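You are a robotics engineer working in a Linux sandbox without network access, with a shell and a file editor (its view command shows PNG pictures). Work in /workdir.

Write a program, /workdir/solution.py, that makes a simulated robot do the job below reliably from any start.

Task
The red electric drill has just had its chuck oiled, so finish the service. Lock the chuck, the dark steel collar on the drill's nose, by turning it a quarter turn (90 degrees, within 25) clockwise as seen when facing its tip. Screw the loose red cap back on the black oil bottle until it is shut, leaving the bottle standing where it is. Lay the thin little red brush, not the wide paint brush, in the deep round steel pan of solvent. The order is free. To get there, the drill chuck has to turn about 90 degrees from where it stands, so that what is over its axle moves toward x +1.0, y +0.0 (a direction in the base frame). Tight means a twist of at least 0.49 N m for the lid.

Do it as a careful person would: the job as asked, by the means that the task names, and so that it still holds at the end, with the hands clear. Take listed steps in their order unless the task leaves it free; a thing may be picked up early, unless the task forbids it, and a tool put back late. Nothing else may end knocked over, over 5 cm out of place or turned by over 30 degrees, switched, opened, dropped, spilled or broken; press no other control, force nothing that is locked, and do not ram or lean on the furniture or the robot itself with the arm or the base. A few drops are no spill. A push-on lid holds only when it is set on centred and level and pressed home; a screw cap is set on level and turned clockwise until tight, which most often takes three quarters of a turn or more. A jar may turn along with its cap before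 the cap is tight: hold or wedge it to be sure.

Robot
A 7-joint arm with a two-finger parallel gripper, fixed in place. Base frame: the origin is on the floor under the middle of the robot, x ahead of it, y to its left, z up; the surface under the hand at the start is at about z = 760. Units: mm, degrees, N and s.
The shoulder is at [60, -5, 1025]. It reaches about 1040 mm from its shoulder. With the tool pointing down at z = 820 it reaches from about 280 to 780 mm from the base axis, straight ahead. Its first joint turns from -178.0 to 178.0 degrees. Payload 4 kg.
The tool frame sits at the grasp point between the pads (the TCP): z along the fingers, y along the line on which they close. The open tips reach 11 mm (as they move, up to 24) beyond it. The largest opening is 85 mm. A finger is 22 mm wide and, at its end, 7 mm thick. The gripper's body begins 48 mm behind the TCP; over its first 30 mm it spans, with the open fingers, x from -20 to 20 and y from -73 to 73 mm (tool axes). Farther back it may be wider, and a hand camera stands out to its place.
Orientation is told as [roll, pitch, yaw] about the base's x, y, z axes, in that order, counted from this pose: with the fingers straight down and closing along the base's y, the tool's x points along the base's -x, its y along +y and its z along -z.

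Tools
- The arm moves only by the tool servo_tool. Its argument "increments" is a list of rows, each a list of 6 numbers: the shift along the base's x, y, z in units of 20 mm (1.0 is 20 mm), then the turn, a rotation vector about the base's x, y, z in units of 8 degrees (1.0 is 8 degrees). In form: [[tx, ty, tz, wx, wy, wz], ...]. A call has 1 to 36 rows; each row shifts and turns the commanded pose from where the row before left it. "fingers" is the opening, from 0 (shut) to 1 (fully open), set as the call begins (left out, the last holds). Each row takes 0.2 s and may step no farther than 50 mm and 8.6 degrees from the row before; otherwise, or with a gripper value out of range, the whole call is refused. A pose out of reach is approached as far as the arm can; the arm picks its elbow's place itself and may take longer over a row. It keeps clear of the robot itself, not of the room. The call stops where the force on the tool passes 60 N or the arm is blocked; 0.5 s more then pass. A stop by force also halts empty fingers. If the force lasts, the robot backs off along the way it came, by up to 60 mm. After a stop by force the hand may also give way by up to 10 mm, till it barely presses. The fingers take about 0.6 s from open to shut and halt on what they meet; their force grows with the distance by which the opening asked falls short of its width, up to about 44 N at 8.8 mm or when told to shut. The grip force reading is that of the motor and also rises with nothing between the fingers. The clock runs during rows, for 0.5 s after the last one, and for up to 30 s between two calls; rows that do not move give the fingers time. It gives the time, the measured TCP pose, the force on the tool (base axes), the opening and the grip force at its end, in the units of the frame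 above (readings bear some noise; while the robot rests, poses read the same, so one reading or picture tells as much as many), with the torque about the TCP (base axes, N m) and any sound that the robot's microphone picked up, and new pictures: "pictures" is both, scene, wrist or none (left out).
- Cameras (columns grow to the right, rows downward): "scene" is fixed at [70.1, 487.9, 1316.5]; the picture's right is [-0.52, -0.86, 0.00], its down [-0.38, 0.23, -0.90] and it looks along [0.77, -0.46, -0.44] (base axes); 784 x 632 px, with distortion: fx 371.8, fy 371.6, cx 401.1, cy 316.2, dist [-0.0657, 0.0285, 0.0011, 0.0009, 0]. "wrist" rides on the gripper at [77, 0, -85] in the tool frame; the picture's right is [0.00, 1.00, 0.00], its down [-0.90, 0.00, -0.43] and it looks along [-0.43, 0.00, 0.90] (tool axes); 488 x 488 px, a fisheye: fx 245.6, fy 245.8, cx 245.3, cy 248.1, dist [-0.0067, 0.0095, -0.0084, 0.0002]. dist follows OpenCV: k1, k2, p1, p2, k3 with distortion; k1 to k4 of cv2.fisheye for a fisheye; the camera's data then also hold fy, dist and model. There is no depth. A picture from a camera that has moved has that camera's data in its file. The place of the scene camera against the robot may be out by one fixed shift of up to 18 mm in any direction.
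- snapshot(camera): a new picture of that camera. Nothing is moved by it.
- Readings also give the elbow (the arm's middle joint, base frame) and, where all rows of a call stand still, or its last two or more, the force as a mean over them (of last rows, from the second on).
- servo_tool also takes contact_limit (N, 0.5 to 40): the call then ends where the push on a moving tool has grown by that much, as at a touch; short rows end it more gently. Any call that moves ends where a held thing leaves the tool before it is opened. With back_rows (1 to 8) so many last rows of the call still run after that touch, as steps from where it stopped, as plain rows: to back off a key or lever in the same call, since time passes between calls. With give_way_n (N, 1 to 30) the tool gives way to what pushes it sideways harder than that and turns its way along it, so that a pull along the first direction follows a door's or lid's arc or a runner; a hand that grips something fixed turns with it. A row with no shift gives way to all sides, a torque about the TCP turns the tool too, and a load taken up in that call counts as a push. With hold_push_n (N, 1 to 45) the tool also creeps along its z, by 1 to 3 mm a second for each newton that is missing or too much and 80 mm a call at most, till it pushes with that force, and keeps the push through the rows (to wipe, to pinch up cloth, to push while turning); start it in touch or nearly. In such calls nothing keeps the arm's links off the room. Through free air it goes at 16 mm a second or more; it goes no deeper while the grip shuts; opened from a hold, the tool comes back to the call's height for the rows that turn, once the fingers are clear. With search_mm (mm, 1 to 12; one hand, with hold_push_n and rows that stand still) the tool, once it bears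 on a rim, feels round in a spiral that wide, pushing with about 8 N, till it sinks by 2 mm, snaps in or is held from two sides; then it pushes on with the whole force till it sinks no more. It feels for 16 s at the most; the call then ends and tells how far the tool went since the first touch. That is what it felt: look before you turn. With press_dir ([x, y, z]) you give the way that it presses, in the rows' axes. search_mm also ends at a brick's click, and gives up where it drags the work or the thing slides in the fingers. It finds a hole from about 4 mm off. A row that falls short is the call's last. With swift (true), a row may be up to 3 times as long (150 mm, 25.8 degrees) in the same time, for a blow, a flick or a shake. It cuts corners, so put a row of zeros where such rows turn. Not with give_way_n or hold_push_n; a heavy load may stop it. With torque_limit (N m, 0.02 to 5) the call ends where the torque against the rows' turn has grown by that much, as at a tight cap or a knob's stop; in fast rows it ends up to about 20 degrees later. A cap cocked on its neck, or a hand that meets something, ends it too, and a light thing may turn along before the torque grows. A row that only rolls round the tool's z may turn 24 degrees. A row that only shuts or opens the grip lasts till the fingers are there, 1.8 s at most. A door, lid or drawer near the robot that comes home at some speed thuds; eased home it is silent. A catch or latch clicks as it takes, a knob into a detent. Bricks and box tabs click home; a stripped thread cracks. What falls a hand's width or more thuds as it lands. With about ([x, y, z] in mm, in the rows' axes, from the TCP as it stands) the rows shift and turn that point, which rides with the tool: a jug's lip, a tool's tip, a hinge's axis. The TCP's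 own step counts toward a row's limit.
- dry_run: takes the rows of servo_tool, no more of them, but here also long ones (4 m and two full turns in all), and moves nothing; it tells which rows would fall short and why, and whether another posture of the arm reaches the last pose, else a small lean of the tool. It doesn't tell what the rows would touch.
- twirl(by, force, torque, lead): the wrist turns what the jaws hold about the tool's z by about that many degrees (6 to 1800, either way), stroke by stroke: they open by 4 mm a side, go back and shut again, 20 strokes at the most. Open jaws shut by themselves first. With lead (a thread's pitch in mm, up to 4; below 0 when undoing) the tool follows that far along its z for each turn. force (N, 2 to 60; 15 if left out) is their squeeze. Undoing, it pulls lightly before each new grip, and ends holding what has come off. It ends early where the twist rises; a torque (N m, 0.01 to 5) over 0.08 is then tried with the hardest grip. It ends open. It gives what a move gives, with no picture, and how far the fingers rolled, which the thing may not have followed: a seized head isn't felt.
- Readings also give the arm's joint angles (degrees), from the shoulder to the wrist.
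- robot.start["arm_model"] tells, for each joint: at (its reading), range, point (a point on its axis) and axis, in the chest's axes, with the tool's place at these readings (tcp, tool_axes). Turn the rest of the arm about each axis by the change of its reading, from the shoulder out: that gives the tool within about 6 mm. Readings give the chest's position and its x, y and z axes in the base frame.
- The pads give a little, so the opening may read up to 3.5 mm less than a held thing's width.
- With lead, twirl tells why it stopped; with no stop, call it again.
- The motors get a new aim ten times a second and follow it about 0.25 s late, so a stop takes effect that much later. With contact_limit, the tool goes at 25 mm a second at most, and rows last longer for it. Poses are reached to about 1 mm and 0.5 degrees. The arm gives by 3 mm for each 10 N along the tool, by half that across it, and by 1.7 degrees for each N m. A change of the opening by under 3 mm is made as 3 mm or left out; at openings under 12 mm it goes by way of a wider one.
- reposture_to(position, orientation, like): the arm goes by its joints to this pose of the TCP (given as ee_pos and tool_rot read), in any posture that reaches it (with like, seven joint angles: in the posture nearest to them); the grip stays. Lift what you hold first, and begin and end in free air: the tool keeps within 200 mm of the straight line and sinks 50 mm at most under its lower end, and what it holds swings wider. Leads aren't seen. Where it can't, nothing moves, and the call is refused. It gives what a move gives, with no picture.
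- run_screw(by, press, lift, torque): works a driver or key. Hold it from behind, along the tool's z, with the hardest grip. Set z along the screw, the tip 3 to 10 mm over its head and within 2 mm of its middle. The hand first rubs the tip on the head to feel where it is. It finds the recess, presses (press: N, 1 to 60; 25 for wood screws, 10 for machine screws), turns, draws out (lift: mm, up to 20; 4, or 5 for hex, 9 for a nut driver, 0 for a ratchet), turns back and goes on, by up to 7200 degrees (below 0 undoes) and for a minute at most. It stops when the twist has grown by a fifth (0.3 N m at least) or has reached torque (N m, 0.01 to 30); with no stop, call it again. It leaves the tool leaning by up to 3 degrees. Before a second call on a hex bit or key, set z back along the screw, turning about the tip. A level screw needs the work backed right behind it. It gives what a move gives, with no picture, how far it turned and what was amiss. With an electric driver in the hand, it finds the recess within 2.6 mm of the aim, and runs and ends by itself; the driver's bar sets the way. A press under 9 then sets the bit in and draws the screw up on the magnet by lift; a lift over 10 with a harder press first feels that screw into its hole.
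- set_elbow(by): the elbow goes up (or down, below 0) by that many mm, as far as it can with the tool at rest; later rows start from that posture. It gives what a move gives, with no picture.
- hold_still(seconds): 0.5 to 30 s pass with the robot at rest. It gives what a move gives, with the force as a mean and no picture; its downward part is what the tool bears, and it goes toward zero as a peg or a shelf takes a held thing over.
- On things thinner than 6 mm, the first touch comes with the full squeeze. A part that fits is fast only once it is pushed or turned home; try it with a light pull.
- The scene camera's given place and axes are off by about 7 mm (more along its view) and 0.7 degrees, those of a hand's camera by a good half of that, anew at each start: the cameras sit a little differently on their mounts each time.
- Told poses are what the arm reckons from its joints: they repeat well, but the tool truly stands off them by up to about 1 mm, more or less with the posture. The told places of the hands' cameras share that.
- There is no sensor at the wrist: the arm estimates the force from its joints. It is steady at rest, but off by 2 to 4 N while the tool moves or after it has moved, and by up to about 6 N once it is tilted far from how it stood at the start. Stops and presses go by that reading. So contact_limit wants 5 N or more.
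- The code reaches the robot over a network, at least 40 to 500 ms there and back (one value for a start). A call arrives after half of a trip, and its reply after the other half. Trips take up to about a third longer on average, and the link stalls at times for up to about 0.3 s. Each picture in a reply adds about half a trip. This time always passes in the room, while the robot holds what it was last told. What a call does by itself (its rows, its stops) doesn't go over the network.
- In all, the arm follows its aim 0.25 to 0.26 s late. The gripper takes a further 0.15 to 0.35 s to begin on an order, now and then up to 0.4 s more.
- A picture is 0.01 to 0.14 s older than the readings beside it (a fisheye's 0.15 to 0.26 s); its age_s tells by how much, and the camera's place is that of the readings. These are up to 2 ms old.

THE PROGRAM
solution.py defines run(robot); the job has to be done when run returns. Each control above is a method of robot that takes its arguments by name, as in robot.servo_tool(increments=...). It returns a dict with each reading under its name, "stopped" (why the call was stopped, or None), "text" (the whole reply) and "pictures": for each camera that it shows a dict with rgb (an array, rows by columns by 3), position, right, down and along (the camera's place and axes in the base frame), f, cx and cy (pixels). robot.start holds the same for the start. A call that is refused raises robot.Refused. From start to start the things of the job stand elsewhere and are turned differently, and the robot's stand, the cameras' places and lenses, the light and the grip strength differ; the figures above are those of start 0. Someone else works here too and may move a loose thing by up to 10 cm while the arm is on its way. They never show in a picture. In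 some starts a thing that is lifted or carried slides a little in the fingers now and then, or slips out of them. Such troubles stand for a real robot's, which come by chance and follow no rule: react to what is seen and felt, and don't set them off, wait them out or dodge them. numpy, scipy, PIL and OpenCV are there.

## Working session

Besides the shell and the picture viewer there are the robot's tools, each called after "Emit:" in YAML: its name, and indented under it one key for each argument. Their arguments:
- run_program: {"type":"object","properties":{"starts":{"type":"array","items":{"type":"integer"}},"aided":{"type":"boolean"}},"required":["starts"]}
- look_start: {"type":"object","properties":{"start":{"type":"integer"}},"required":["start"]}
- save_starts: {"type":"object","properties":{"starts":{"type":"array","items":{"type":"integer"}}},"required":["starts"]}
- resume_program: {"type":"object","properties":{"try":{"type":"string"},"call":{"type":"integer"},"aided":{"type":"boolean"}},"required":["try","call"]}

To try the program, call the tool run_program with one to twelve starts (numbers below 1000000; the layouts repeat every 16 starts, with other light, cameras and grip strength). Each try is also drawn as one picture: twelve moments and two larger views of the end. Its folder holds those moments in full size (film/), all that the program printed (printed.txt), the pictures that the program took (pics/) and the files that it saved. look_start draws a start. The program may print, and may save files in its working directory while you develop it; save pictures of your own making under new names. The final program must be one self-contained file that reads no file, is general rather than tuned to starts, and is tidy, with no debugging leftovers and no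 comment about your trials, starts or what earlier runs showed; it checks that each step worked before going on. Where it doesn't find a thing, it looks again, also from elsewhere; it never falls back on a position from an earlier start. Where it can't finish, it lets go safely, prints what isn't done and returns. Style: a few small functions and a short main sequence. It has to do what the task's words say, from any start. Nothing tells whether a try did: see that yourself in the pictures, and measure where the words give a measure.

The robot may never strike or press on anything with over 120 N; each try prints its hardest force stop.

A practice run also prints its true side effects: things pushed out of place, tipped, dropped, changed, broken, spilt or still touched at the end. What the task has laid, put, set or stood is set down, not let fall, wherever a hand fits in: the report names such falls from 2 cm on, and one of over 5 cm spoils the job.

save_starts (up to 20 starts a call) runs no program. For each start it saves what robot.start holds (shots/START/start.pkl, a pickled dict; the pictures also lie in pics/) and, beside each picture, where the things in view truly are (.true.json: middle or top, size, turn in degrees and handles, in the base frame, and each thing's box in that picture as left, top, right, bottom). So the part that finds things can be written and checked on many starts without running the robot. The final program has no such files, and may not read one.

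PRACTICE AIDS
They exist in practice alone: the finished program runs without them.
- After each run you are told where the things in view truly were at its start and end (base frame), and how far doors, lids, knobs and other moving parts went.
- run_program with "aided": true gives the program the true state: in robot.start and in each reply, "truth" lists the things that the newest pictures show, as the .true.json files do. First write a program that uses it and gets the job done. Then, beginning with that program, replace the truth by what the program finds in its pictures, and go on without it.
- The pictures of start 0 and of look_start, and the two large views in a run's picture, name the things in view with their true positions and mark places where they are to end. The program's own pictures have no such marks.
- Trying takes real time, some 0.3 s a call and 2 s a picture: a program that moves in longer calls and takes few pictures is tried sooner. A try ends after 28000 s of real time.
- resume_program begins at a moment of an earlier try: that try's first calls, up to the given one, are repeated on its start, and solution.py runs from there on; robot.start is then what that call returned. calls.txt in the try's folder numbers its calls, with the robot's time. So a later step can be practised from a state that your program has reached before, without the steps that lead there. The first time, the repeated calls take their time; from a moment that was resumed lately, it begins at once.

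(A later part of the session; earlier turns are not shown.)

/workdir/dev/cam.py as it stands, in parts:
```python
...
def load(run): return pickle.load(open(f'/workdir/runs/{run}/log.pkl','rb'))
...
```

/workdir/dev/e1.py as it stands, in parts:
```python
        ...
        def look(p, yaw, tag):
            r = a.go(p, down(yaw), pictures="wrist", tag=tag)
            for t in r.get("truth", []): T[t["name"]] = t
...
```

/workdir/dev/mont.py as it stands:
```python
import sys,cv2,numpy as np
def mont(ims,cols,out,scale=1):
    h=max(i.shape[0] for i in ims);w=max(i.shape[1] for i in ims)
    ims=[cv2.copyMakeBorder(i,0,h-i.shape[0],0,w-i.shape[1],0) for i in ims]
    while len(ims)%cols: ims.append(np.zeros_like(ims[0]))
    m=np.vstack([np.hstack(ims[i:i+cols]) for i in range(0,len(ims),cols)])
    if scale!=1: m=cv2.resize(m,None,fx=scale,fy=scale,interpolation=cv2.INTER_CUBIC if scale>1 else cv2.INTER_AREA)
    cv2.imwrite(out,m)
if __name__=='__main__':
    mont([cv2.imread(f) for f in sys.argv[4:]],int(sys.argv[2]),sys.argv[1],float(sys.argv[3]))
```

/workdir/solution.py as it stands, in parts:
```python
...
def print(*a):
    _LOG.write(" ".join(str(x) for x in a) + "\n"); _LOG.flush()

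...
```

```bash
cd /workdir; d=$(ls -d runs/* | tail -1); grep "^#\|^    " $d/log.txt | cut -c1-190; ls $d/pics | grep png | tr '\n' ' '
```

```text
# at [593.3, 333.0, 802.2] [34.9, -0.3, -89.9] F [0.5, -1.6, 0.9] T [0.23, -0.12, 0.06] w 53.1 ([600.0, 331.0, 793.0], -0.0) None
# shut [593.8, 332.9, 802.0] [34.9, -0.3, -90.0] F [0.1, -1.7, 1.0] T [0.16, -0.17, 0.09] w 35.2 ([600.0, 331.0, 793.0], -1.6) None
# turn [596.4, 332.8, 803.4] [19.9, -0.6, -89.9] F [-1.2, -1.3, 3.3] T [-0.15, -0.19, -0.01] w 35.2 ([599.0, 331.0, 793.0], -16.9) None
# turn [598.6, 332.7, 804.4] [5.1, -0.6, -89.8] F [0.4, -1.0, 0.5] T [-0.44, -0.1, -0.08] w 35.2 ([599.0, 331.0, 793.0], -31.9) None
# turn [601.3, 332.2, 804.1] [-9.8, -0.2, -89.7] F [-1.5, -5.0, 2.6] T [-0.26, 0.33, 0.37] w 35.2 ([599.0, 331.0, 793.0], -46.9) None
# open [601.3, 332.2, 804.1] [-9.9, -0.2, -89.7] F [0.0, -1.3, -0.1] T [0.01, 0.25, 0.07] w 53.1 ([599.0, 331.0, 793.0], -46.9) None
# at [593.0, 334.1, 801.4] [35.1, -0.1, -89.8] F [-1.4, -0.8, 0.8] T [0.13, -0.25, 0.12] w 53.1 ([599.0, 331.0, 793.0], -46.9) None
# shut [593.6, 333.9, 801.5] [34.8, -0.3, -89.8] F [-1.4, -1.5, 1.4] T [0.1, -0.26, 0.03] w 35.5 ([599.0, 331.0, 793.0], -47.1) None
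# turn [596.0, 333.6, 803.1] [19.9, -0.6, -89.7] F [-0.9, -2.7, 3.1] T [-0.13, -0.05, -0.11] w 35.5 ([599.0, 331.0, 793.0], -62.3) None
# turn [598.3, 333.4, 803.9] [5.0, -0.3, -89.5] F [-0.2, 0.2, 0.1] T [-0.23, -0.03, -0.07] w 35.5 ([599.0, 330.0, 793.0], -77.1) None
# turn [601.1, 332.8, 803.6] [-10.1, 0.1, -89.6] F [-2.2, -1.4, 0.4] T [-0.28, 0.28, 0.27] w 35.5 ([598.0, 330.0, 793.0], -92.2) None
# open [601.8, 333.3, 803.6] [-10.2, 0.1, -89.6] F [-1.5, -1.0, -0.9] T [-0.2, 0.1, -0.02] w 52.8 ([599.0, 330.0, 793.0], -92.3) None
# touch [423.1, 206.9, 783.4] [0.0, 0.0, -102.9] F [0.7, -0.7, -0.8] T [0.04, 0.31, 0.01] w 33.6 ([599.0, 330.0, 793.0], -92.3) stopped in row 8: the force on the tool changed by as much as 
# shut [422.3, 206.7, 785.4] [-0.1, 0.0, -103.0] F [-0.2, -0.8, 0.3] T [0.07, 0.12, -0.04] w 9.9 ([599.0, 330.0, 793.0], -92.3) None
      {'name': 'small grease brush', 'centre': [422.0, 208.0, 880.0], 'yaw': 77.0, 'tilt': 0, 'foot_top_z': [875.0, 885.0]}
# lift [422.5, 206.6, 900.8] [0.0, 0.0, -103.0] F [0.0, 0.1, -0.6] T [-0.13, 0.13, -0.14] w 9.9 ([599.0, 330.0, 793.0], -92.3) None
# in [578.4, -90.1, 789.4] [-0.1, 0.2, -90.1] F [0.7, 0.2, 0.8] T [-0.09, 0.21, 0.14] w 9.9 ([599.0, 330.0, 793.0], -92.3) stopped in row 10: the force on the tool changed by as much as was 
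      {'name': 'parts wash pan', 'centre': [578.0, -90.0, 798.0], 'yaw': -13.0, 'tilt': 0, 'foot_top_z': [760.0, 836.0]}
      {'name': 'parts wash pan', 'centre': [578.0, -90.0, 798.0], 'yaw': -13.0, 'tilt': 0, 'foot_top_z': [760.0, 836.0]}
000_scene.png 000_wrist.png 003_wrist.png 008_wrist.png 009_wrist.png 010_wrist.png 011_wrist.png 013_wrist.png 014_wrist.png 019_wrist.png 020_wrist.png 022_wrist.png 023_wrist.png 024_wrist.png 025_wrist.png 035_wrist.png 036_wrist.png 040_wrist.png 043_scene.png 043_wrist.png 046_wrist.png 
```

```bash
cd /workdir/runs/008_start2/pics; python3 ../../../dev/mont.py /workdir/pics/a.png 3 1 009_wrist.png 013_wrist.png 020_wrist.png 040_wrist.png 043_wrist.png 046_wrist.png
```

```text
(no output)
```

View /workdir/pics/a.png

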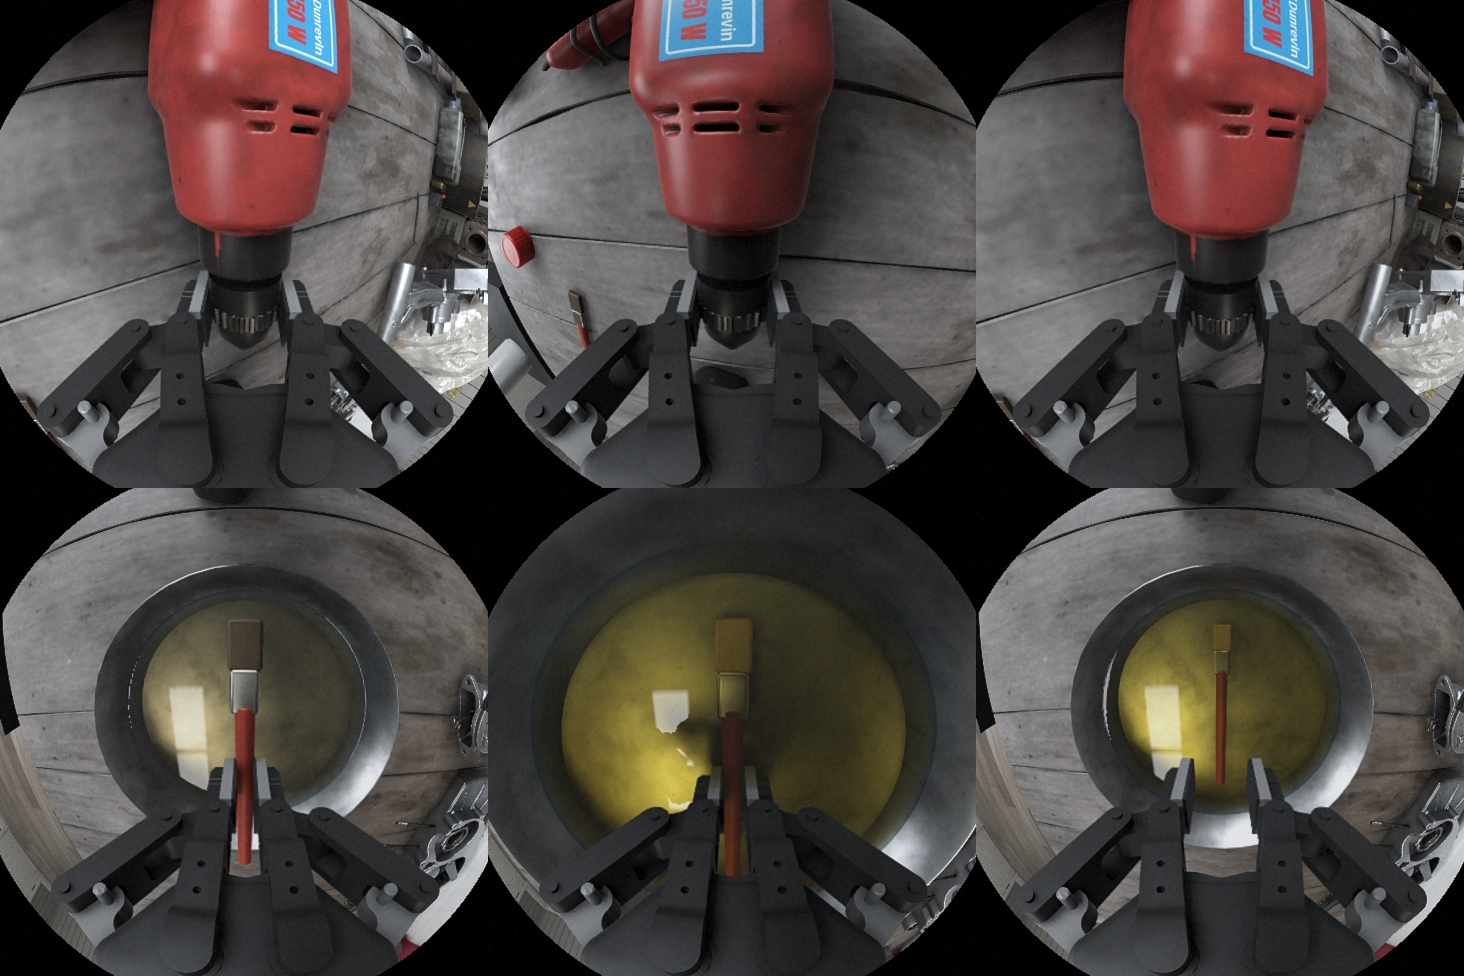

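```bash
cd /workdir; cat > dev/head.py <<'EOF'
"""Finish the drill service: brush into the solvent, cap on the oil bottle, chuck locked.

Units are mm, degrees, N and N m, in the robot's base frame. Everything is found
with the wrist camera, whose mounting is first calibrated on the grain of the bench.
"""
import cv2
import numpy as np
from scipy.optimize import least_squares, minimize
from scipy.spatial.transform import Rotation

UP = np.array([0.0, 0.0, 1.0])
TOOL_DOWN = np.diag([-1.0, 1.0, -1.0])
SHOULDER = np.array([60.0, 0.0, 1025.0])
WRIST_BACK = 310.0          # from the TCP back to the wrist joint
WRIST_REACH = 722.0         # from the shoulder to the wrist joint, elbow still bent
FULL_OPENING = 85.0
BENCH_Z = 760.0             # first guess, measured anew at each start
TRAVEL = 275.0              # TCP height over the bench that clears the bottle


class Trouble(Exception):
    """A step did not work out; it may be tried again after a fresh look."""


# ---------------------------------------------------------------- geometry

def turn(rotvec):
    return Rotation.from_rotvec(rotvec, degrees=True).as_matrix()


def heading(angle):
    return np.array([np.cos(np.radians(angle)), np.sin(np.radians(angle)), 0.0])


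def bearing(v):
    return float(np.degrees(np.arctan2(v[1], v[0])))


def wrap(angle, period=360.0):
    return (angle + period / 2) % period - period / 2


def at(xy, z):
    return np.array([xy[0], xy[1], z], float)


class Pose:
    """A tool pose: turned by yaw from pointing down, then leant by a rotation vector."""

    def __init__(self, p, yaw, lean=(0.0, 0.0, 0.0)):
        self.p, self.yaw, self.lean = np.array(p, float), float(yaw), np.array(lean, float)
        self.R = turn(self.lean) @ turn(UP * self.yaw) @ TOOL_DOWN

    def moved(self, shift):
        return Pose(self.p + shift, self.yaw, self.lean)

    def backed(self, distance):
        return self.moved(-self.R[:, 2] * distance)

    def towards(self, other, part):
        return Pose(self.p + (other.p - self.p) * part, self.yaw + (other.yaw - self.yaw) * part,
                    self.lean + (other.lean - self.lean) * part)

    def stretch(self):
        return np.linalg.norm(self.backed(WRIST_BACK).p - SHOULDER)

    def within_reach(self):
        """The same pose, leant towards the robot by as much as the arm's length requires."""
        pose, axis = self, heading(bearing(self.p - SHOULDER) - 90)
        for extra in range(1, 60):
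            if pose.stretch() <= WRIST_REACH:
                break
            pose = Pose(self.p, self.yaw, self.lean + axis * extra)
        return pose


def wrist_yaw(p, yaw):
    """The yaw equal to the given one that lies within the last joint's range at p."""
    middle = bearing(p - SHOULDER) - 180
    return middle + wrap(yaw - middle)


EOF
cat > dev/arm.py <<'EOF'
# ---------------------------------------------------------------- arm

class Arm:
    """The robot's controls in terms of absolute poses."""

    def __init__(self, robot):
        self.robot = robot
        self.read(robot.start)

    def read(self, reply):
        self.reply = reply
        self.width = reply["width"]
        self.roll_joint = reply["joint angles"][6]
        p = np.array(reply["ee_pos"], float)
        R = Rotation.from_euler("xyz", reply["tool_rot"], degrees=True).as_matrix()
        axis = np.cross(UP, R[:, 2])
        lean = axis / max(np.linalg.norm(axis), 1e-9) * np.degrees(np.arccos(min(R[2, 2], 1.0)))
        expected = bearing(p - SHOULDER) + self.roll_joint - 180
        self.pose = Pose(p, expected + wrap(bearing((turn(-lean) @ R)[:, 0]) - expected), lean)
        return reply

    def servo(self, rows, **options):
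        """Run rows of [shift in mm, turn in degrees]; tell why they were stopped, if they were."""
        rows = (np.array(rows, float) / [20, 20, 20, 8, 8, 8]).tolist()
        for first in range(0, len(rows), 36):
            reply = self.read(self.robot.servo_tool(increments=rows[first:first + 36], **options))
            if reply["stopped"]:
                return reply["stopped"]
        return None

    def rest(self, rows=1, **options):
        return self.servo(np.zeros((rows, 6)), **options)

    def follow(self, *poses, step=35.0, **options):
        """Go through the poses in straight lines; tell why the move was stopped, if it was."""
        rows, last = [], self.pose
        for pose in poses:
            angle = abs(pose.yaw - last.yaw) + np.linalg.norm(pose.lean - last.lean)
            count = int(max(np.linalg.norm(pose.p - last.p) / step, angle / 8)) + 1
            way = [last.towards(pose, k / count) for k in range(count + 1)]
            rows += [np.r_[b.p - a.p, Rotation.from_matrix(b.R @ a.R.T).as_rotvec(degrees=True)]
                     for a, b in zip(way, way[1:])]
            last = pose
        return self.servo(rows, **options)

    def move(self, *poses, **options):
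        stopped = self.follow(*poses, **options)
        if stopped:
            raise Trouble("a move was cut short: " + stopped)

    def settle(self, pose, within=0.5):
        """Take out what is left of the servo's error at a pose that is almost reached."""
        for _ in range(5):
            askew = np.degrees(np.linalg.norm(self.pose.R - pose.R)) / np.sqrt(2)
            if np.linalg.norm(pose.p - self.pose.p) < within and askew < 0.6 * within:
                return
            self.move(pose, step=10)

    def grip(self, opening):
        self.rest(fingers=min(opening / FULL_OPENING, 1.0))

    def picture(self, camera="wrist"):
        self.rest()
        return self.robot.snapshot(camera=camera)["pictures"][camera]


EOF
cat > dev/collect.py <<'EOF'
import pickle
SURVEY = [((520, 120, 340), -15, (0, 0, 0)), ((480, 30, 340), -90, (25, 0, 0)), ((440, 330, 370), -140, (0, 0, 0)),
          ((460, 100, 380), -175, (0, -22, 0)), ((480, -160, 370), -200, (0, 0, 0)), ((520, 220, 340), -270, (-20, 0, 0))]
def run(robot):
    arm = Arm(robot); shots = []; T = {}; notes = []
    def shot(tag):
        arm.rest()
        r = robot.snapshot(camera="wrist")
        for t in r.get("truth", []): T[t["name"]] = t
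        shots.append(dict(tag=tag, pic=r["pictures"]["wrist"], reply={k: v for k, v in arm.reply.items() if k != "pictures"}, truth={k: dict(v) for k, v in T.items()}, keys=list(r.keys())))
    def travel(pose):
        top = 760 + TRAVEL
        a, b = arm.pose, pose
        arm.move(Pose(at(a.p, max(top, a.p[2])), a.yaw, a.lean).within_reach(), Pose(at(b.p, max(top, b.p[2])), b.yaw, b.lean).within_reach(), b.within_reach())
    try:
        arm.read(robot.reposture_to(position=[520, 120, 1100], orientation=[0, 0, -15], like=[15, 25, 0, 65, 0, 90, 150]))
        for p, yaw, lean in SURVEY:
            arm.move(Pose(np.array(p) + [0, 0, 760], yaw, lean)); shot("survey")
        b = T["small grease brush"]; c = np.array(b["centre"]); mid = bearing(c - SHOULDER) - 180
        bot = np.array(T["motor oil bottle"]["centre"])
        yaw = min((wrist_yaw(c, b["yaw"] + k) for k in (0, 180)), key=lambda y: heading(y + 180) @ (bot - c) * (np.linalg.norm(bot - c) < 260) + abs(y - mid) * 0.1 + 1000 * (abs(y - mid) > 160))
        travel(Pose(at(c, 900), yaw)); shot("brush")
        c = np.array(T["parts wash pan"]["centre"])
        travel(Pose(at(c, 1000), bearing(c - SHOULDER) - 270)); shot("pan")
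        c = np.array(T["lid"]["centre"])
        travel(Pose(at(c, 860), -60)); shot("cap")
        c = np.array(T["motor oil bottle"]["centre"]); az = bearing(c - SHOULDER)
        for k, off in ((-270, 0), (-180, 0), (-90, 0), (-15, 0)):
            travel(Pose(at(c, 1025), az + k)); shot("neck")
        c = np.array(T["drill chuck"]["centre"])
        for th in (-30, -15):
            travel(Pose(c, -90, (-8, th, 0)).backed(130)); shot("chuck")
    except Trouble as e:
        print(e, arm.reply["text"])
    pickle.dump(shots, open("shots.pkl", "wb"))
EOF
cat dev/head.py dev/arm.py dev/collect.py > solution.py
```

```text
(no output)
```

Emit:
run_program:
  starts: [7]
  aided: true

```text
start 7: the program ran to its end; ended at 91 s after 46 calls; force stops 0; side effects: none; picture: runs/009_start7/film.png
truly, at the start (base frame, mm): drill chuck middle [600.0, 381.0, 793.0], turned to -0.0 degrees (shut 0.0, open 360.0); motor oil bottle middle [664.0, 208.0, 871.0], turned -174.0 degrees; small grease brush middle [362.0, 248.0, 765.0], turned 72.0 degrees; parts wash pan middle [580.0, -60.0, 798.0], turned -38.0 degrees
truly, at the end (base frame, mm): drill chuck middle [600.0, 381.0, 793.0], turned to -0.0 degrees (shut 0.0, open 360.0); motor oil bottle middle [664.0, 208.0, 871.0], turned -174.0 degrees; small grease brush middle [362.0, 248.0, 765.0], turned 72.0 degrees; parts wash pan middle [580.0, -60.0, 798.0], turned -38.0 degrees; electric drill middle [552.0, 503.0, 793.0], turned -90.0 degrees; drill trigger middle [554.0, 534.0, 777.0], slid to -0.0 (shut 0.0, open 6.0); black wire offcut middle [544.0, 567.0, 785.0]; dark grey wire offcut middle [511.0, 574.0, 781.0]; lid middle [370.0, 380.0, 771.0], turned -90.0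 degrees; spark plug middle [350.0, 600.0, 810.0], turned -70.0 degrees; cylinder head middle [350.0, 600.0, 782.0], turned -70.0 degrees; spark plug boot middle [883.0, 659.0, 766.0], turned -90.0 degrees
truly, parts that move: drill chuck turns from 0 (shut) to 360 (open) degrees: -0 at the start, -0 to -0 on the way, -0 at the end; drill trigger slides from 0 (shut) to 6 (open) mm: -0 at the start, -0 to -0 on the way, -0 at the end; selector wheel turns from -36 (shut) to 36 (open) degrees: 0 at the start, 0 to 0 on the way, 0 at the end; roller lever turns from 0 (shut) to 18 (open) degrees: 0.1 at the start, 0.1 to 0.1 on the way, 0.1 at the end; lever roller turns from 0 (shut) to 360 (open) degrees: 0.1 at the start, 0.1 to 0.1 on the way, 0.1 at the end
```

```bash
cd /workdir; cat > /tmp/t.py <<'EOF'
import sys,pickle,glob;sys.path.insert(0,'/workdir/dev')
from mont import mont
S=pickle.load(open(sorted(glob.glob('runs/*/shots.pkl'))[-1],'rb'))
print(S[0]['keys'])
for s in S: print(s['tag'],s['reply']['ee_pos'],s['reply']['tool_rot'],s['reply']['joint angles'])
mont([s['pic']['rgb'][:,:,::-1] for s in S],5,'pics/a.png',0.65)
EOF
python3 /tmp/t.py
```

```text
['stopped', 'text', 'taken', 'truth', 'pictures']
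survey [519.9, 120.3, 1099.9] [-0.3, 0.0, -14.7] [13.2, 22.7, -2.3, 68.0, 1.1, 89.5, 150.0]
survey [480.2, 30.3, 1100.5] [0.0, 24.7, -90.1] [-6.0, 16.5, 10.3, 82.1, -26.6, 89.0, 108.2]
survey [439.9, 330.2, 1130.2] [0.0, 0.0, -140.0] [46.0, 27.0, 9.9, 55.9, -4.6, 97.4, 2.3]
survey [459.8, 99.6, 1139.8] [2.2, 22.2, -174.5] [39.1, -2.6, 18.8, 96.0, 9.3, 65.7, -17.3]
survey [479.1, -160.5, 1129.8] [0.0, -0.1, 159.9] [6.6, 21.4, 44.3, 69.4, -14.8, 94.9, 14.2]
survey [520.3, 220.4, 1099.7] [-0.2, 19.8, 90.0] [56.6, 42.0, 56.2, 50.0, -14.7, 105.7, -101.5]
brush [361.6, 248.1, 900.4] [0.3, 0.1, -108.0] [51.9, 21.4, 16.5, 110.4, -7.7, 49.0, 40.6]
pan [579.7, -60.3, 1000.4] [-0.1, 0.2, 83.4] [22.9, 38.6, 56.4, 74.1, -31.4, 83.0, -65.7]
cap [370.0, 379.6, 859.6] [-0.1, -0.1, -59.7] [53.7, 35.7, 4.8, 93.3, -3.4, 51.3, 72.6]
neck [661.8, 207.7, 1024.8] [0.3, 0.2, 109.1] [29.5, 53.0, 42.7, 32.0, -33.3, 101.8, -78.9]
neck [664.8, 207.5, 1024.9] [-0.3, -0.3, -161.4] [26.2, 52.5, 31.1, 30.1, -24.9, 101.1, 7.6]
neck [663.9, 207.7, 1025.0] [0.1, 0.3, -70.9] [23.8, 51.1, 19.6, 31.5, -15.6, 98.7, 95.5]
neck [663.5, 207.6, 1025.1] [0.1, 0.0, 3.9] [21.4, 50.8, 10.3, 31.2, -8.2, 98.3, 167.8]
chuck [535.3, 398.2, 904.3] [29.9, -8.0, -91.9] [76.3, 46.6, 41.6, 81.7, -2.0, 45.3, 42.8]
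chuck [566.8, 398.7, 917.4] [15.3, -7.7, -91.0] [60.8, 50.5, 34.8, 60.3, -11.4, 67.7, 55.1]
```

View /workdir/pics/a.png

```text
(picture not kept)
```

Emit:
run_program:
  starts: [0,1,3,5,6,9,10,12,13,14,15,11]
  aided: true

```text
start 0: the program ran to its end; ended at 92 s after 47 calls; force stops 0; side effects: none; picture: runs/010_start0/film.png
truly, at the start (base frame, mm): drill chuck middle [650.0, 381.0, 793.0], turned to -0.0 degrees (shut 0.0, open 360.0); motor oil bottle middle [647.0, 230.0, 871.0], turned 16.0 degrees; small grease brush middle [392.0, 156.0, 765.0], turned 169.0 degrees; parts wash pan middle [620.0, -160.0, 798.0], turned -24.0 degrees
truly, at the end (base frame, mm): drill chuck middle [650.0, 381.0, 793.0], turned to -0.0 degrees (shut 0.0, open 360.0); motor oil bottle middle [647.0, 230.0, 871.0], turned 16.0 degrees; small grease brush middle [392.0, 156.0, 765.0], turned 169.0 degrees; parts wash pan middle [620.0, -160.0, 798.0], turned -24.0 degrees; electric drill middle [602.0, 503.0, 793.0], turned -90.0 degrees; drill trigger middle [604.0, 534.0, 777.0], slid to -0.0 (shut 0.0, open 6.0); black wire offcut middle [594.0, 568.0, 785.0]; dark grey wire offcut middle [560.0, 575.0, 781.0]; lid middle [420.0, 380.0, 771.0], turned -90.0 degrees; spark plug middle [400.0, 600.0, 810.0], turned -70.0 degrees; cylinder head middle [400.0, 600.0, 782.0], turned -70.0 degrees; spark plug boot middle [933.0, 659.0, 766.0], turned -90.0 degrees
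truly, parts that move: drill chuck turns from 0 (shut) to 360 (open) degrees: -0 at the start, -0 to -0 on the way, -0 at the end; drill trigger slides from 0 (shut) to 6 (open) mm: -0 at the start, -0 to -0 on the way, -0 at the end; selector wheel turns from -36 (shut) to 36 (open) degrees: 0 at the start, 0 to 0 on the way, 0 at the end; roller lever turns from 0 (shut) to 18 (open) degrees: 0.1 at the start, 0.1 to 0.1 on the way, 0.1 at the end; lever roller turns from 0 (shut) to 360 (open) degrees: 0.1 at the start, 0.1 to 0.1 on the way, 0.1 at the end

start 1: the program ran to its end; ended at 98 s after 48 calls; force stops 0; side effects: none; picture: runs/010_start1/film.png
truly, at the start (base frame, mm): drill chuck middle [650.0, 381.0, 793.0], turned to -0.0 degrees (shut 0.0, open 360.0); motor oil bottle middle [615.0, 203.0, 871.0], turned -27.0 degrees; small grease brush middle [403.0, 273.0, 765.0], turned -178.0 degrees; parts wash pan middle [587.0, -175.0, 798.0], turned -27.0 degrees; lid middle [420.0, 380.0, 771.0], turned -90.0 degrees
truly, at the end (base frame, mm): drill chuck middle [650.0, 381.0, 793.0], turned to -0.0 degrees (shut 0.0, open 360.0); motor oil bottle middle [615.0, 203.0, 871.0], turned -27.0 degrees; small grease brush middle [403.0, 273.0, 765.0], turned -178.0 degrees; parts wash pan middle [587.0, -175.0, 798.0], turned -27.0 degrees; electric drill middle [602.0, 503.0, 793.0], turned -90.0 degrees; drill trigger middle [604.0, 534.0, 777.0], slid to -0.0 (shut 0.0, open 6.0); black wire offcut middle [594.0, 567.0, 785.0]; dark grey wire offcut middle [561.0, 574.0, 781.0]; lid middle [420.0, 380.0, 771.0], turned -90.0 degrees; cylinder head middle [400.0, 600.0, 782.0], turned -70.0 degrees; spark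 plug boot middle [933.0, 659.0, 766.0], turned -90.0 degrees
truly, parts that move: drill chuck turns from 0 (shut) to 360 (open) degrees: -0 at the start, -0 to -0 on the way, -0 at the end; drill trigger slides from 0 (shut) to 6 (open) mm: -0 at the start, -0 to -0 on the way, -0 at the end; selector wheel turns from -36 (shut) to 36 (open) degrees: 0 at the start, 0 to 0 on the way, 0 at the end; roller lever turns from 0 (shut) to 18 (open) degrees: 0.1 at the start, 0.1 to 0.1 on the way, 0.1 at the end; lever roller turns from 0 (shut) to 360 (open) degrees: 0.1 at the start, 0.1 to 0.1 on the way, 0.1 at the end

start 3: the program ran to its end; ended at 77 s after 47 calls; force stops 0; side effects: none; picture: runs/010_start3/film.png
truly, at the start (base frame, mm): drill chuck middle [650.0, 331.0, 793.0], turned to -0.0 degrees (shut 0.0, open 360.0); motor oil bottle middle [602.0, 206.0, 871.0], turned 85.0 degrees; small grease brush middle [626.0, 49.0, 765.0], turned -168.0 degrees; parts wash pan middle [572.0, -248.0, 798.0], turned 174.0 degrees
truly, at the end (base frame, mm): drill chuck middle [650.0, 331.0, 793.0], turned to -0.0 degrees (shut 0.0, open 360.0); motor oil bottle middle [602.0, 206.0, 871.0], turned 85.0 degrees; small grease brush middle [626.0, 49.0, 765.0], turned -168.0 degrees; parts wash pan middle [572.0, -248.0, 798.0], turned 174.0 degrees; electric drill middle [602.0, 453.0, 793.0], turned -90.0 degrees; drill trigger middle [604.0, 484.0, 777.0], slid to -0.0 (shut 0.0, open 6.0); black wire offcut middle [594.0, 517.0, 785.0]; dark grey wire offcut middle [561.0, 524.0, 781.0]; lid middle [420.0, 330.0, 771.0], turned -90.0 degrees; cylinder head middle [400.0, 550.0, 782.0], turned -70.0 degrees; spark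 plug boot middle [933.0, 609.0, 766.0], turned -90.0 degrees
truly, parts that move: drill chuck turns from 0 (shut) to 360 (open) degrees: -0 at the start, -0 to -0 on the way, -0 at the end; drill trigger slides from 0 (shut) to 6 (open) mm: -0 at the start, -0 to -0 on the way, -0 at the end; roller lever turns from 0 (shut) to 18 (open) degrees: 0.1 at the start, 0.1 to 0.1 on the way, 0.1 at the end; selector wheel turns from -36 (shut) to 36 (open) degrees: 0 at the start, 0 to 0 on the way, 0 at the end

start 5: the program ran to its end; ended at 84 s after 46 calls; force stops 0; side effects: none; picture: runs/010_start5/film.png
truly, at the start (base frame, mm): drill chuck middle [600.0, 381.0, 793.0], turned to -0.0 degrees (shut 0.0, open 360.0); motor oil bottle middle [627.0, 270.0, 871.0], turned -10.0 degrees; small grease brush middle [360.0, 319.0, 765.0], turned -13.0 degrees; parts wash pan middle [553.0, -14.0, 798.0], turned -75.0 degrees
truly, at the end (base frame, mm): drill chuck middle [600.0, 381.0, 793.0], turned to -0.0 degrees (shut 0.0, open 360.0); motor oil bottle middle [627.0, 270.0, 871.0], turned -10.0 degrees; small grease brush middle [360.0, 319.0, 765.0], turned -13.0 degrees; parts wash pan middle [553.0, -14.0, 798.0], turned -75.0 degrees; electric drill middle [552.0, 503.0, 793.0], turned -90.0 degrees; drill trigger middle [554.0, 534.0, 777.0], slid to -0.0 (shut 0.0, open 6.0); black wire offcut middle [544.0, 567.0, 785.0]; dark grey wire offcut middle [511.0, 574.0, 781.0]; lid middle [370.0, 380.0, 771.0], turned -90.0 degrees; cylinder head middle [350.0, 600.0, 782.0], turned -70.0 degrees; spark plug boot middle [883.0, 659.0, 766.0], turned -90.0 degrees
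truly, parts that move: drill chuck turns from 0 (shut) to 360 (open) degrees: -0 at the start, -0 to -0 on the way, -0 at the end; drill trigger slides from 0 (shut) to 6 (open) mm: -0 at the start, -0 to -0 on the way, -0 at the end; selector wheel turns from -36 (shut) to 36 (open) degrees: 0 at the start, 0 to 0 on the way, 0 at the end; roller lever turns from 0 (shut) to 18 (open) degrees: 0.1 at the start, 0.1 to 0.1 on the way, 0.1 at the end; lever roller turns from 0 (shut) to 360 (open) degrees: 0.1 at the start, 0.1 to 0.1 on the way, 0.1 at the end

start 6: the program ran to its end; ended at 74 s after 46 calls; force stops 0; side effects: none; picture: runs/010_start6/film.png
truly, at the start (base frame, mm): drill chuck middle [650.0, 331.0, 793.0], turned to -0.0 degrees (shut 0.0, open 360.0); motor oil bottle middle [562.0, 226.0, 871.0], turned -71.0 degrees; small grease brush middle [358.0, -168.0, 765.0], turned -73.0 degrees; parts wash pan middle [744.0, 14.0, 798.0], turned -179.0 degrees; lid middle [420.0, 330.0, 771.0], turned -90.0 degrees
truly, at the end (base frame, mm): drill chuck middle [650.0, 331.0, 793.0], turned to -0.0 degrees (shut 0.0, open 360.0); motor oil bottle middle [562.0, 226.0, 871.0], turned -71.0 degrees; small grease brush middle [358.0, -168.0, 765.0], turned -73.0 degrees; parts wash pan middle [744.0, 14.0, 798.0], turned -179.0 degrees; electric drill middle [602.0, 453.0, 793.0], turned -90.0 degrees; drill trigger middle [604.0, 484.0, 777.0], slid to -0.0 (shut 0.0, open 6.0); black wire offcut middle [594.0, 517.0, 785.0]; dark grey wire offcut middle [561.0, 524.0, 781.0]; lid middle [420.0, 330.0, 771.0], turned -90.0 degrees; cylinder head middle [400.0, 550.0, 782.0], turned -70.0 degrees; spark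 plug boot middle [933.0, 609.0, 766.0], turned -90.0 degrees
truly, parts that move: drill chuck turns from 0 (shut) to 360 (open) degrees: -0 at the start, -0 to -0 on the way, -0 at the end; drill trigger slides from 0 (shut) to 6 (open) mm: -0 at the start, -0 to -0 on the way, -0 at the end; roller lever turns from 0 (shut) to 18 (open) degrees: 0.1 at the start, 0.1 to 0.1 on the way, 0.1 at the end; selector wheel turns from -36 (shut) to 36 (open) degrees: 0 at the start, 0 to 0 on the way, 0 at the end

start 9: the program ran to its end; ended at 84 s after 48 calls; force stops 0; side effects: none; picture: runs/010_start9/film.png
truly, at the start (base frame, mm): drill chuck middle [700.0, 431.0, 793.0], turned to -0.0 degrees (shut 0.0, open 360.0); motor oil bottle middle [622.0, 201.0, 871.0], turned -99.0 degrees; small grease brush middle [489.0, 324.0, 765.0], turned 8.0 degrees; parts wash pan middle [617.0, -120.0, 798.0], turned -148.0 degrees
truly, at the end (base frame, mm): drill chuck middle [700.0, 431.0, 793.0], turned to -0.0 degrees (shut 0.0, open 360.0); motor oil bottle middle [622.0, 201.0, 871.0], turned -99.0 degrees; small grease brush middle [489.0, 324.0, 765.0], turned 8.0 degrees; parts wash pan middle [617.0, -120.0, 798.0], turned -148.0 degrees; electric drill middle [652.0, 553.0, 793.0], turned -90.0 degrees; drill trigger middle [654.0, 584.0, 777.0], slid to -0.0 (shut 0.0, open 6.0); black wire offcut middle [644.0, 617.0, 785.0]; dark grey wire offcut middle [611.0, 624.0, 781.0]; lid middle [470.0, 430.0, 771.0], turned -90.0 degrees; spark plug middle [450.0, 650.0, 810.0], turned -70.0 degrees; cylinder head middle [450.0, 650.0, 782.0], turned -70.0 degrees; spark plug boot middle [983.0, 709.0, 766.0], turned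 -90.0 degrees
truly, parts that move: drill chuck turns from 0 (shut) to 360 (open) degrees: -0 at the start, -0 to -0 on the way, -0 at the end; drill trigger slides from 0 (shut) to 6 (open) mm: -0 at the start, -0 to -0 on the way, -0 at the end; selector wheel turns from -36 (shut) to 36 (open) degrees: 0 at the start, 0 to 0 on the way, 0 at the end; roller lever turns from 0 (shut) to 18 (open) degrees: 0.1 at the start, 0.1 to 0.1 on the way, 0.1 at the end; lever roller turns from 0 (shut) to 360 (open) degrees: 0.1 at the start, 0.1 to 0.1 on the way, 0.1 at the end

start 10: the program ran to its end; ended at 103 s after 47 calls; force stops 0; side effects: none; picture: runs/010_start10/film.png
truly, at the start (base frame, mm): drill chuck middle [600.0, 331.0, 793.0], turned to -0.0 degrees (shut 0.0, open 360.0); motor oil bottle middle [568.0, 171.0, 871.0], turned -133.0 degrees; small grease brush middle [389.0, 205.0, 765.0], turned -73.0 degrees; parts wash pan middle [578.0, -175.0, 798.0], turned -33.0 degrees
truly, at the end (base frame, mm): drill chuck middle [600.0, 331.0, 793.0], turned to -0.0 degrees (shut 0.0, open 360.0); motor oil bottle middle [568.0, 171.0, 871.0], turned -133.0 degrees; small grease brush middle [389.0, 205.0, 765.0], turned -73.0 degrees; parts wash pan middle [578.0, -175.0, 798.0], turned -33.0 degrees; electric drill middle [552.0, 453.0, 793.0], turned -90.0 degrees; drill trigger middle [554.0, 484.0, 777.0], slid to -0.0 (shut 0.0, open 6.0); black wire offcut middle [544.0, 517.0, 785.0]; dark grey wire offcut middle [511.0, 524.0, 781.0]; lid middle [370.0, 330.0, 771.0], turned -90.0 degrees; cylinder head middle [350.0, 550.0, 782.0], turned -70.0 degrees; spark plug boot middle [883.0, 609.0, 766.0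], turned -90.0 degrees
truly, parts that move: drill chuck turns from 0 (shut) to 360 (open) degrees: -0 at the start, -0 to -0 on the way, -0 at the end; drill trigger slides from 0 (shut) to 6 (open) mm: -0 at the start, -0 to -0 on the way, -0 at the end; selector wheel turns from -36 (shut) to 36 (open) degrees: 0 at the start, 0 to 0 on the way, 0 at the end; roller lever turns from 0 (shut) to 18 (open) degrees: 0.1 at the start, 0.1 to 0.1 on the way, 0.1 at the end; lever roller turns from 0 (shut) to 360 (open) degrees: 0.1 at the start, 0.1 to 0.1 on the way, 0.1 at the end

start 12: the program ran to its end; ended at 86 s after 46 calls; force stops 0; side effects: none; picture: runs/010_start12/film.png
truly, at the start (base frame, mm): drill chuck middle [600.0, 431.0, 793.0], turned to -0.0 degrees (shut 0.0, open 360.0); motor oil bottle middle [595.0, 318.0, 871.0], turned 150.0 degrees; small grease brush middle [378.0, 249.0, 765.0], turned 98.0 degrees; parts wash pan middle [538.0, -1.0, 798.0], turned -113.0 degrees
truly, at the end (base frame, mm): drill chuck middle [600.0, 431.0, 793.0], turned to -0.0 degrees (shut 0.0, open 360.0); motor oil bottle middle [595.0, 318.0, 871.0], turned 150.0 degrees; small grease brush middle [378.0, 249.0, 765.0], turned 98.0 degrees; parts wash pan middle [538.0, -1.0, 798.0], turned -113.0 degrees; electric drill middle [552.0, 553.0, 793.0], turned -90.0 degrees; drill trigger middle [554.0, 584.0, 777.0], slid to -0.0 (shut 0.0, open 6.0); black wire offcut middle [544.0, 617.0, 785.0]; dark grey wire offcut middle [511.0, 624.0, 781.0]; lid middle [370.0, 430.0, 771.0], turned -90.0 degrees; cylinder head middle [350.0, 650.0, 782.0], turned -70.0 degrees; spark plug boot middle [883.0, 709.0, 766.0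], turned -90.0 degrees
truly, parts that move: drill chuck turns from 0 (shut) to 360 (open) degrees: -0 at the start, -0 to -0 on the way, -0 at the end; drill trigger slides from 0 (shut) to 6 (open) mm: -0 at the start, -0 to -0 on the way, -0 at the end; selector wheel turns from -36 (shut) to 36 (open) degrees: 0 at the start, 0 to 0 on the way, 0 at the end; roller lever turns from 0 (shut) to 18 (open) degrees: 0.1 at the start, 0.1 to 0.1 on the way, 0.1 at the end; lever roller turns from 0 (shut) to 360 (open) degrees: 0.1 at the start, 0.1 to 0.1 on the way, 0.1 at the end

start 13: the program ran to its end; ended at 89 s after 46 calls; force stops 0; side effects: none; picture: runs/010_start13/film.png
truly, at the start (base frame, mm): drill chuck middle [650.0, 381.0, 793.0], turned to -0.0 degrees (shut 0.0, open 360.0); motor oil bottle middle [611.0, 219.0, 871.0], turned 30.0 degrees; small grease brush middle [453.0, -5.0, 765.0], turned 122.0 degrees; parts wash pan middle [652.0, -64.0, 798.0], turned 100.0 degrees
truly, at the end (base frame, mm): drill chuck middle [650.0, 381.0, 793.0], turned to -0.0 degrees (shut 0.0, open 360.0); motor oil bottle middle [611.0, 219.0, 871.0], turned 30.0 degrees; small grease brush middle [453.0, -5.0, 765.0], turned 122.0 degrees; parts wash pan middle [652.0, -64.0, 798.0], turned 100.0 degrees; electric drill middle [602.0, 503.0, 793.0], turned -90.0 degrees; drill trigger middle [604.0, 534.0, 777.0], slid to -0.0 (shut 0.0, open 6.0); black wire offcut middle [594.0, 567.0, 785.0]; dark grey wire offcut middle [561.0, 574.0, 781.0]; lid middle [420.0, 380.0, 771.0], turned -90.0 degrees; cylinder head middle [400.0, 600.0, 782.0], turned -70.0 degrees; spark plug boot middle [933.0, 659.0, 766.0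], turned -90.0 degrees
truly, parts that move: drill chuck turns from 0 (shut) to 360 (open) degrees: -0 at the start, -0 to -0 on the way, -0 at the end; drill trigger slides from 0 (shut) to 6 (open) mm: -0 at the start, -0 to -0 on the way, -0 at the end; selector wheel turns from -36 (shut) to 36 (open) degrees: 0 at the start, 0 to 0 on the way, 0 at the end; roller lever turns from 0 (shut) to 18 (open) degrees: 0.1 at the start, 0.1 to 0.1 on the way, 0.1 at the end; lever roller turns from 0 (shut) to 360 (open) degrees: 0.1 at the start, 0.1 to 0.1 on the way, 0.1 at the end

start 14: the program ran to its end; ended at 80 s after 46 calls; force stops 0; side effects: none; picture: runs/010_start14/film.png
truly, at the start (base frame, mm): drill chuck middle [650.0, 331.0, 793.0], turned to -0.0 degrees (shut 0.0, open 360.0); motor oil bottle middle [604.0, 220.0, 871.0], turned 67.0 degrees; small grease brush middle [413.0, -117.0, 765.0], turned -49.0 degrees; parts wash pan middle [644.0, -38.0, 798.0], turned -159.0 degrees
truly, at the end (base frame, mm): drill chuck middle [650.0, 331.0, 793.0], turned to -0.0 degrees (shut 0.0, open 360.0); motor oil bottle middle [604.0, 220.0, 871.0], turned 67.0 degrees; small grease brush middle [413.0, -117.0, 765.0], turned -49.0 degrees; parts wash pan middle [644.0, -38.0, 798.0], turned -159.0 degrees; electric drill middle [602.0, 453.0, 793.0], turned -90.0 degrees; drill trigger middle [604.0, 484.0, 777.0], slid to -0.0 (shut 0.0, open 6.0); black wire offcut middle [594.0, 518.0, 785.0]; dark grey wire offcut middle [560.0, 525.0, 781.0]; lid middle [420.0, 330.0, 771.0], turned -90.0 degrees; cylinder head middle [400.0, 550.0, 782.0], turned -70.0 degrees; spark plug boot middle [933.0, 609.0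, 766.0], turned -90.0 degrees
truly, parts that move: drill chuck turns from 0 (shut) to 360 (open) degrees: -0 at the start, -0 to -0 on the way, -0 at the end; drill trigger slides from 0 (shut) to 6 (open) mm: -0 at the start, -0 to -0 on the way, -0 at the end; roller lever turns from 0 (shut) to 18 (open) degrees: 0.1 at the start, 0.1 to 0.1 on the way, 0.1 at the end; selector wheel turns from -36 (shut) to 36 (open) degrees: 0 at the start, 0 to 0 on the way, 0 at the end

start 15: the program ran to its end; ended at 87 s after 46 calls; force stops 0; side effects: none; picture: runs/010_start15/film.png
truly, at the start (base frame, mm): drill chuck middle [700.0, 381.0, 793.0], turned to -0.0 degrees (shut 0.0, open 360.0); motor oil bottle middle [647.0, 182.0, 871.0], turned 169.0 degrees; small grease brush middle [471.0, 212.0, 765.0], turned -45.0 degrees; parts wash pan middle [677.0, -72.0, 798.0], turned -170.0 degrees; lid middle [470.0, 380.0, 771.0], turned -90.0 degrees
truly, at the end (base frame, mm): drill chuck middle [700.0, 381.0, 793.0], turned to -0.0 degrees (shut 0.0, open 360.0); motor oil bottle middle [647.0, 182.0, 871.0], turned 169.0 degrees; small grease brush middle [471.0, 212.0, 765.0], turned -45.0 degrees; parts wash pan middle [677.0, -72.0, 798.0], turned -170.0 degrees; electric drill middle [652.0, 503.0, 793.0], turned -90.0 degrees; drill trigger middle [654.0, 534.0, 777.0], slid to -0.0 (shut 0.0, open 6.0); black wire offcut middle [644.0, 567.0, 785.0]; dark grey wire offcut middle [611.0, 574.0, 781.0]; lid middle [470.0, 380.0, 771.0], turned -90.0 degrees; cylinder head middle [450.0, 600.0, 782.0], turned -70.0 degrees; spark plug boot middle [983.0, 659.0, 766.0], turned -90.0 degrees
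truly, parts that move: drill chuck turns from 0 (shut) to 360 (open) degrees: -0 at the start, -0 to -0 on the way, -0 at the end; drill trigger slides from 0 (shut) to 6 (open) mm: -0 at the start, -0 to -0 on the way, -0 at the end; selector wheel turns from -36 (shut) to 36 (open) degrees: 0 at the start, 0 to 0 on the way, 0 at the end; roller lever turns from 0 (shut) to 18 (open) degrees: 0.1 at the start, 0.1 to 0.1 on the way, 0.1 at the end; lever roller turns from 0 (shut) to 360 (open) degrees: 0.1 at the start, 0.1 to 0.1 on the way, 0.1 at the end

start 11: the program ran to its end; ended at 83 s after 46 calls; force stops 0; side effects: none; picture: runs/010_start11/film.png
truly, at the start (base frame, mm): drill chuck middle [600.0, 381.0, 793.0], turned to -0.0 degrees (shut 0.0, open 360.0); motor oil bottle middle [569.0, 182.0, 871.0], turned 168.0 degrees; small grease brush middle [447.0, -15.0, 765.0], turned -112.0 degrees; parts wash pan middle [690.0, 6.0, 798.0], turned 2.0 degrees
truly, at the end (base frame, mm): drill chuck middle [600.0, 381.0, 793.0], turned to -0.0 degrees (shut 0.0, open 360.0); motor oil bottle middle [569.0, 182.0, 871.0], turned 168.0 degrees; small grease brush middle [447.0, -15.0, 765.0], turned -112.0 degrees; parts wash pan middle [690.0, 6.0, 798.0], turned 2.0 degrees; electric drill middle [552.0, 503.0, 793.0], turned -90.0 degrees; drill trigger middle [554.0, 534.0, 777.0], slid to -0.0 (shut 0.0, open 6.0); black wire offcut middle [544.0, 567.0, 785.0]; dark grey wire offcut middle [511.0, 574.0, 781.0]; lid middle [370.0, 380.0, 771.0], turned -90.0 degrees; cylinder head middle [350.0, 600.0, 782.0], turned -70.0 degrees; spark plug boot middle [883.0, 659.0, 766.0], turned -90.0 degrees
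truly, parts that move: drill chuck turns from 0 (shut) to 360 (open) degrees: -0 at the start, -0 to -0 on the way, -0 at the end; drill trigger slides from 0 (shut) to 6 (open) mm: -0 at the start, -0 to -0 on the way, -0 at the end; selector wheel turns from -36 (shut) to 36 (open) degrees: 0 at the start, 0 to 0 on the way, 0 at the end; roller lever turns from 0 (shut) to 18 (open) degrees: 0.1 at the start, 0.1 to 0.1 on the way, 0.1 at the end; lever roller turns from 0 (shut) to 360 (open) degrees: 0.1 at the start, 0.1 to 0.1 on the way, 0.1 at the end
```

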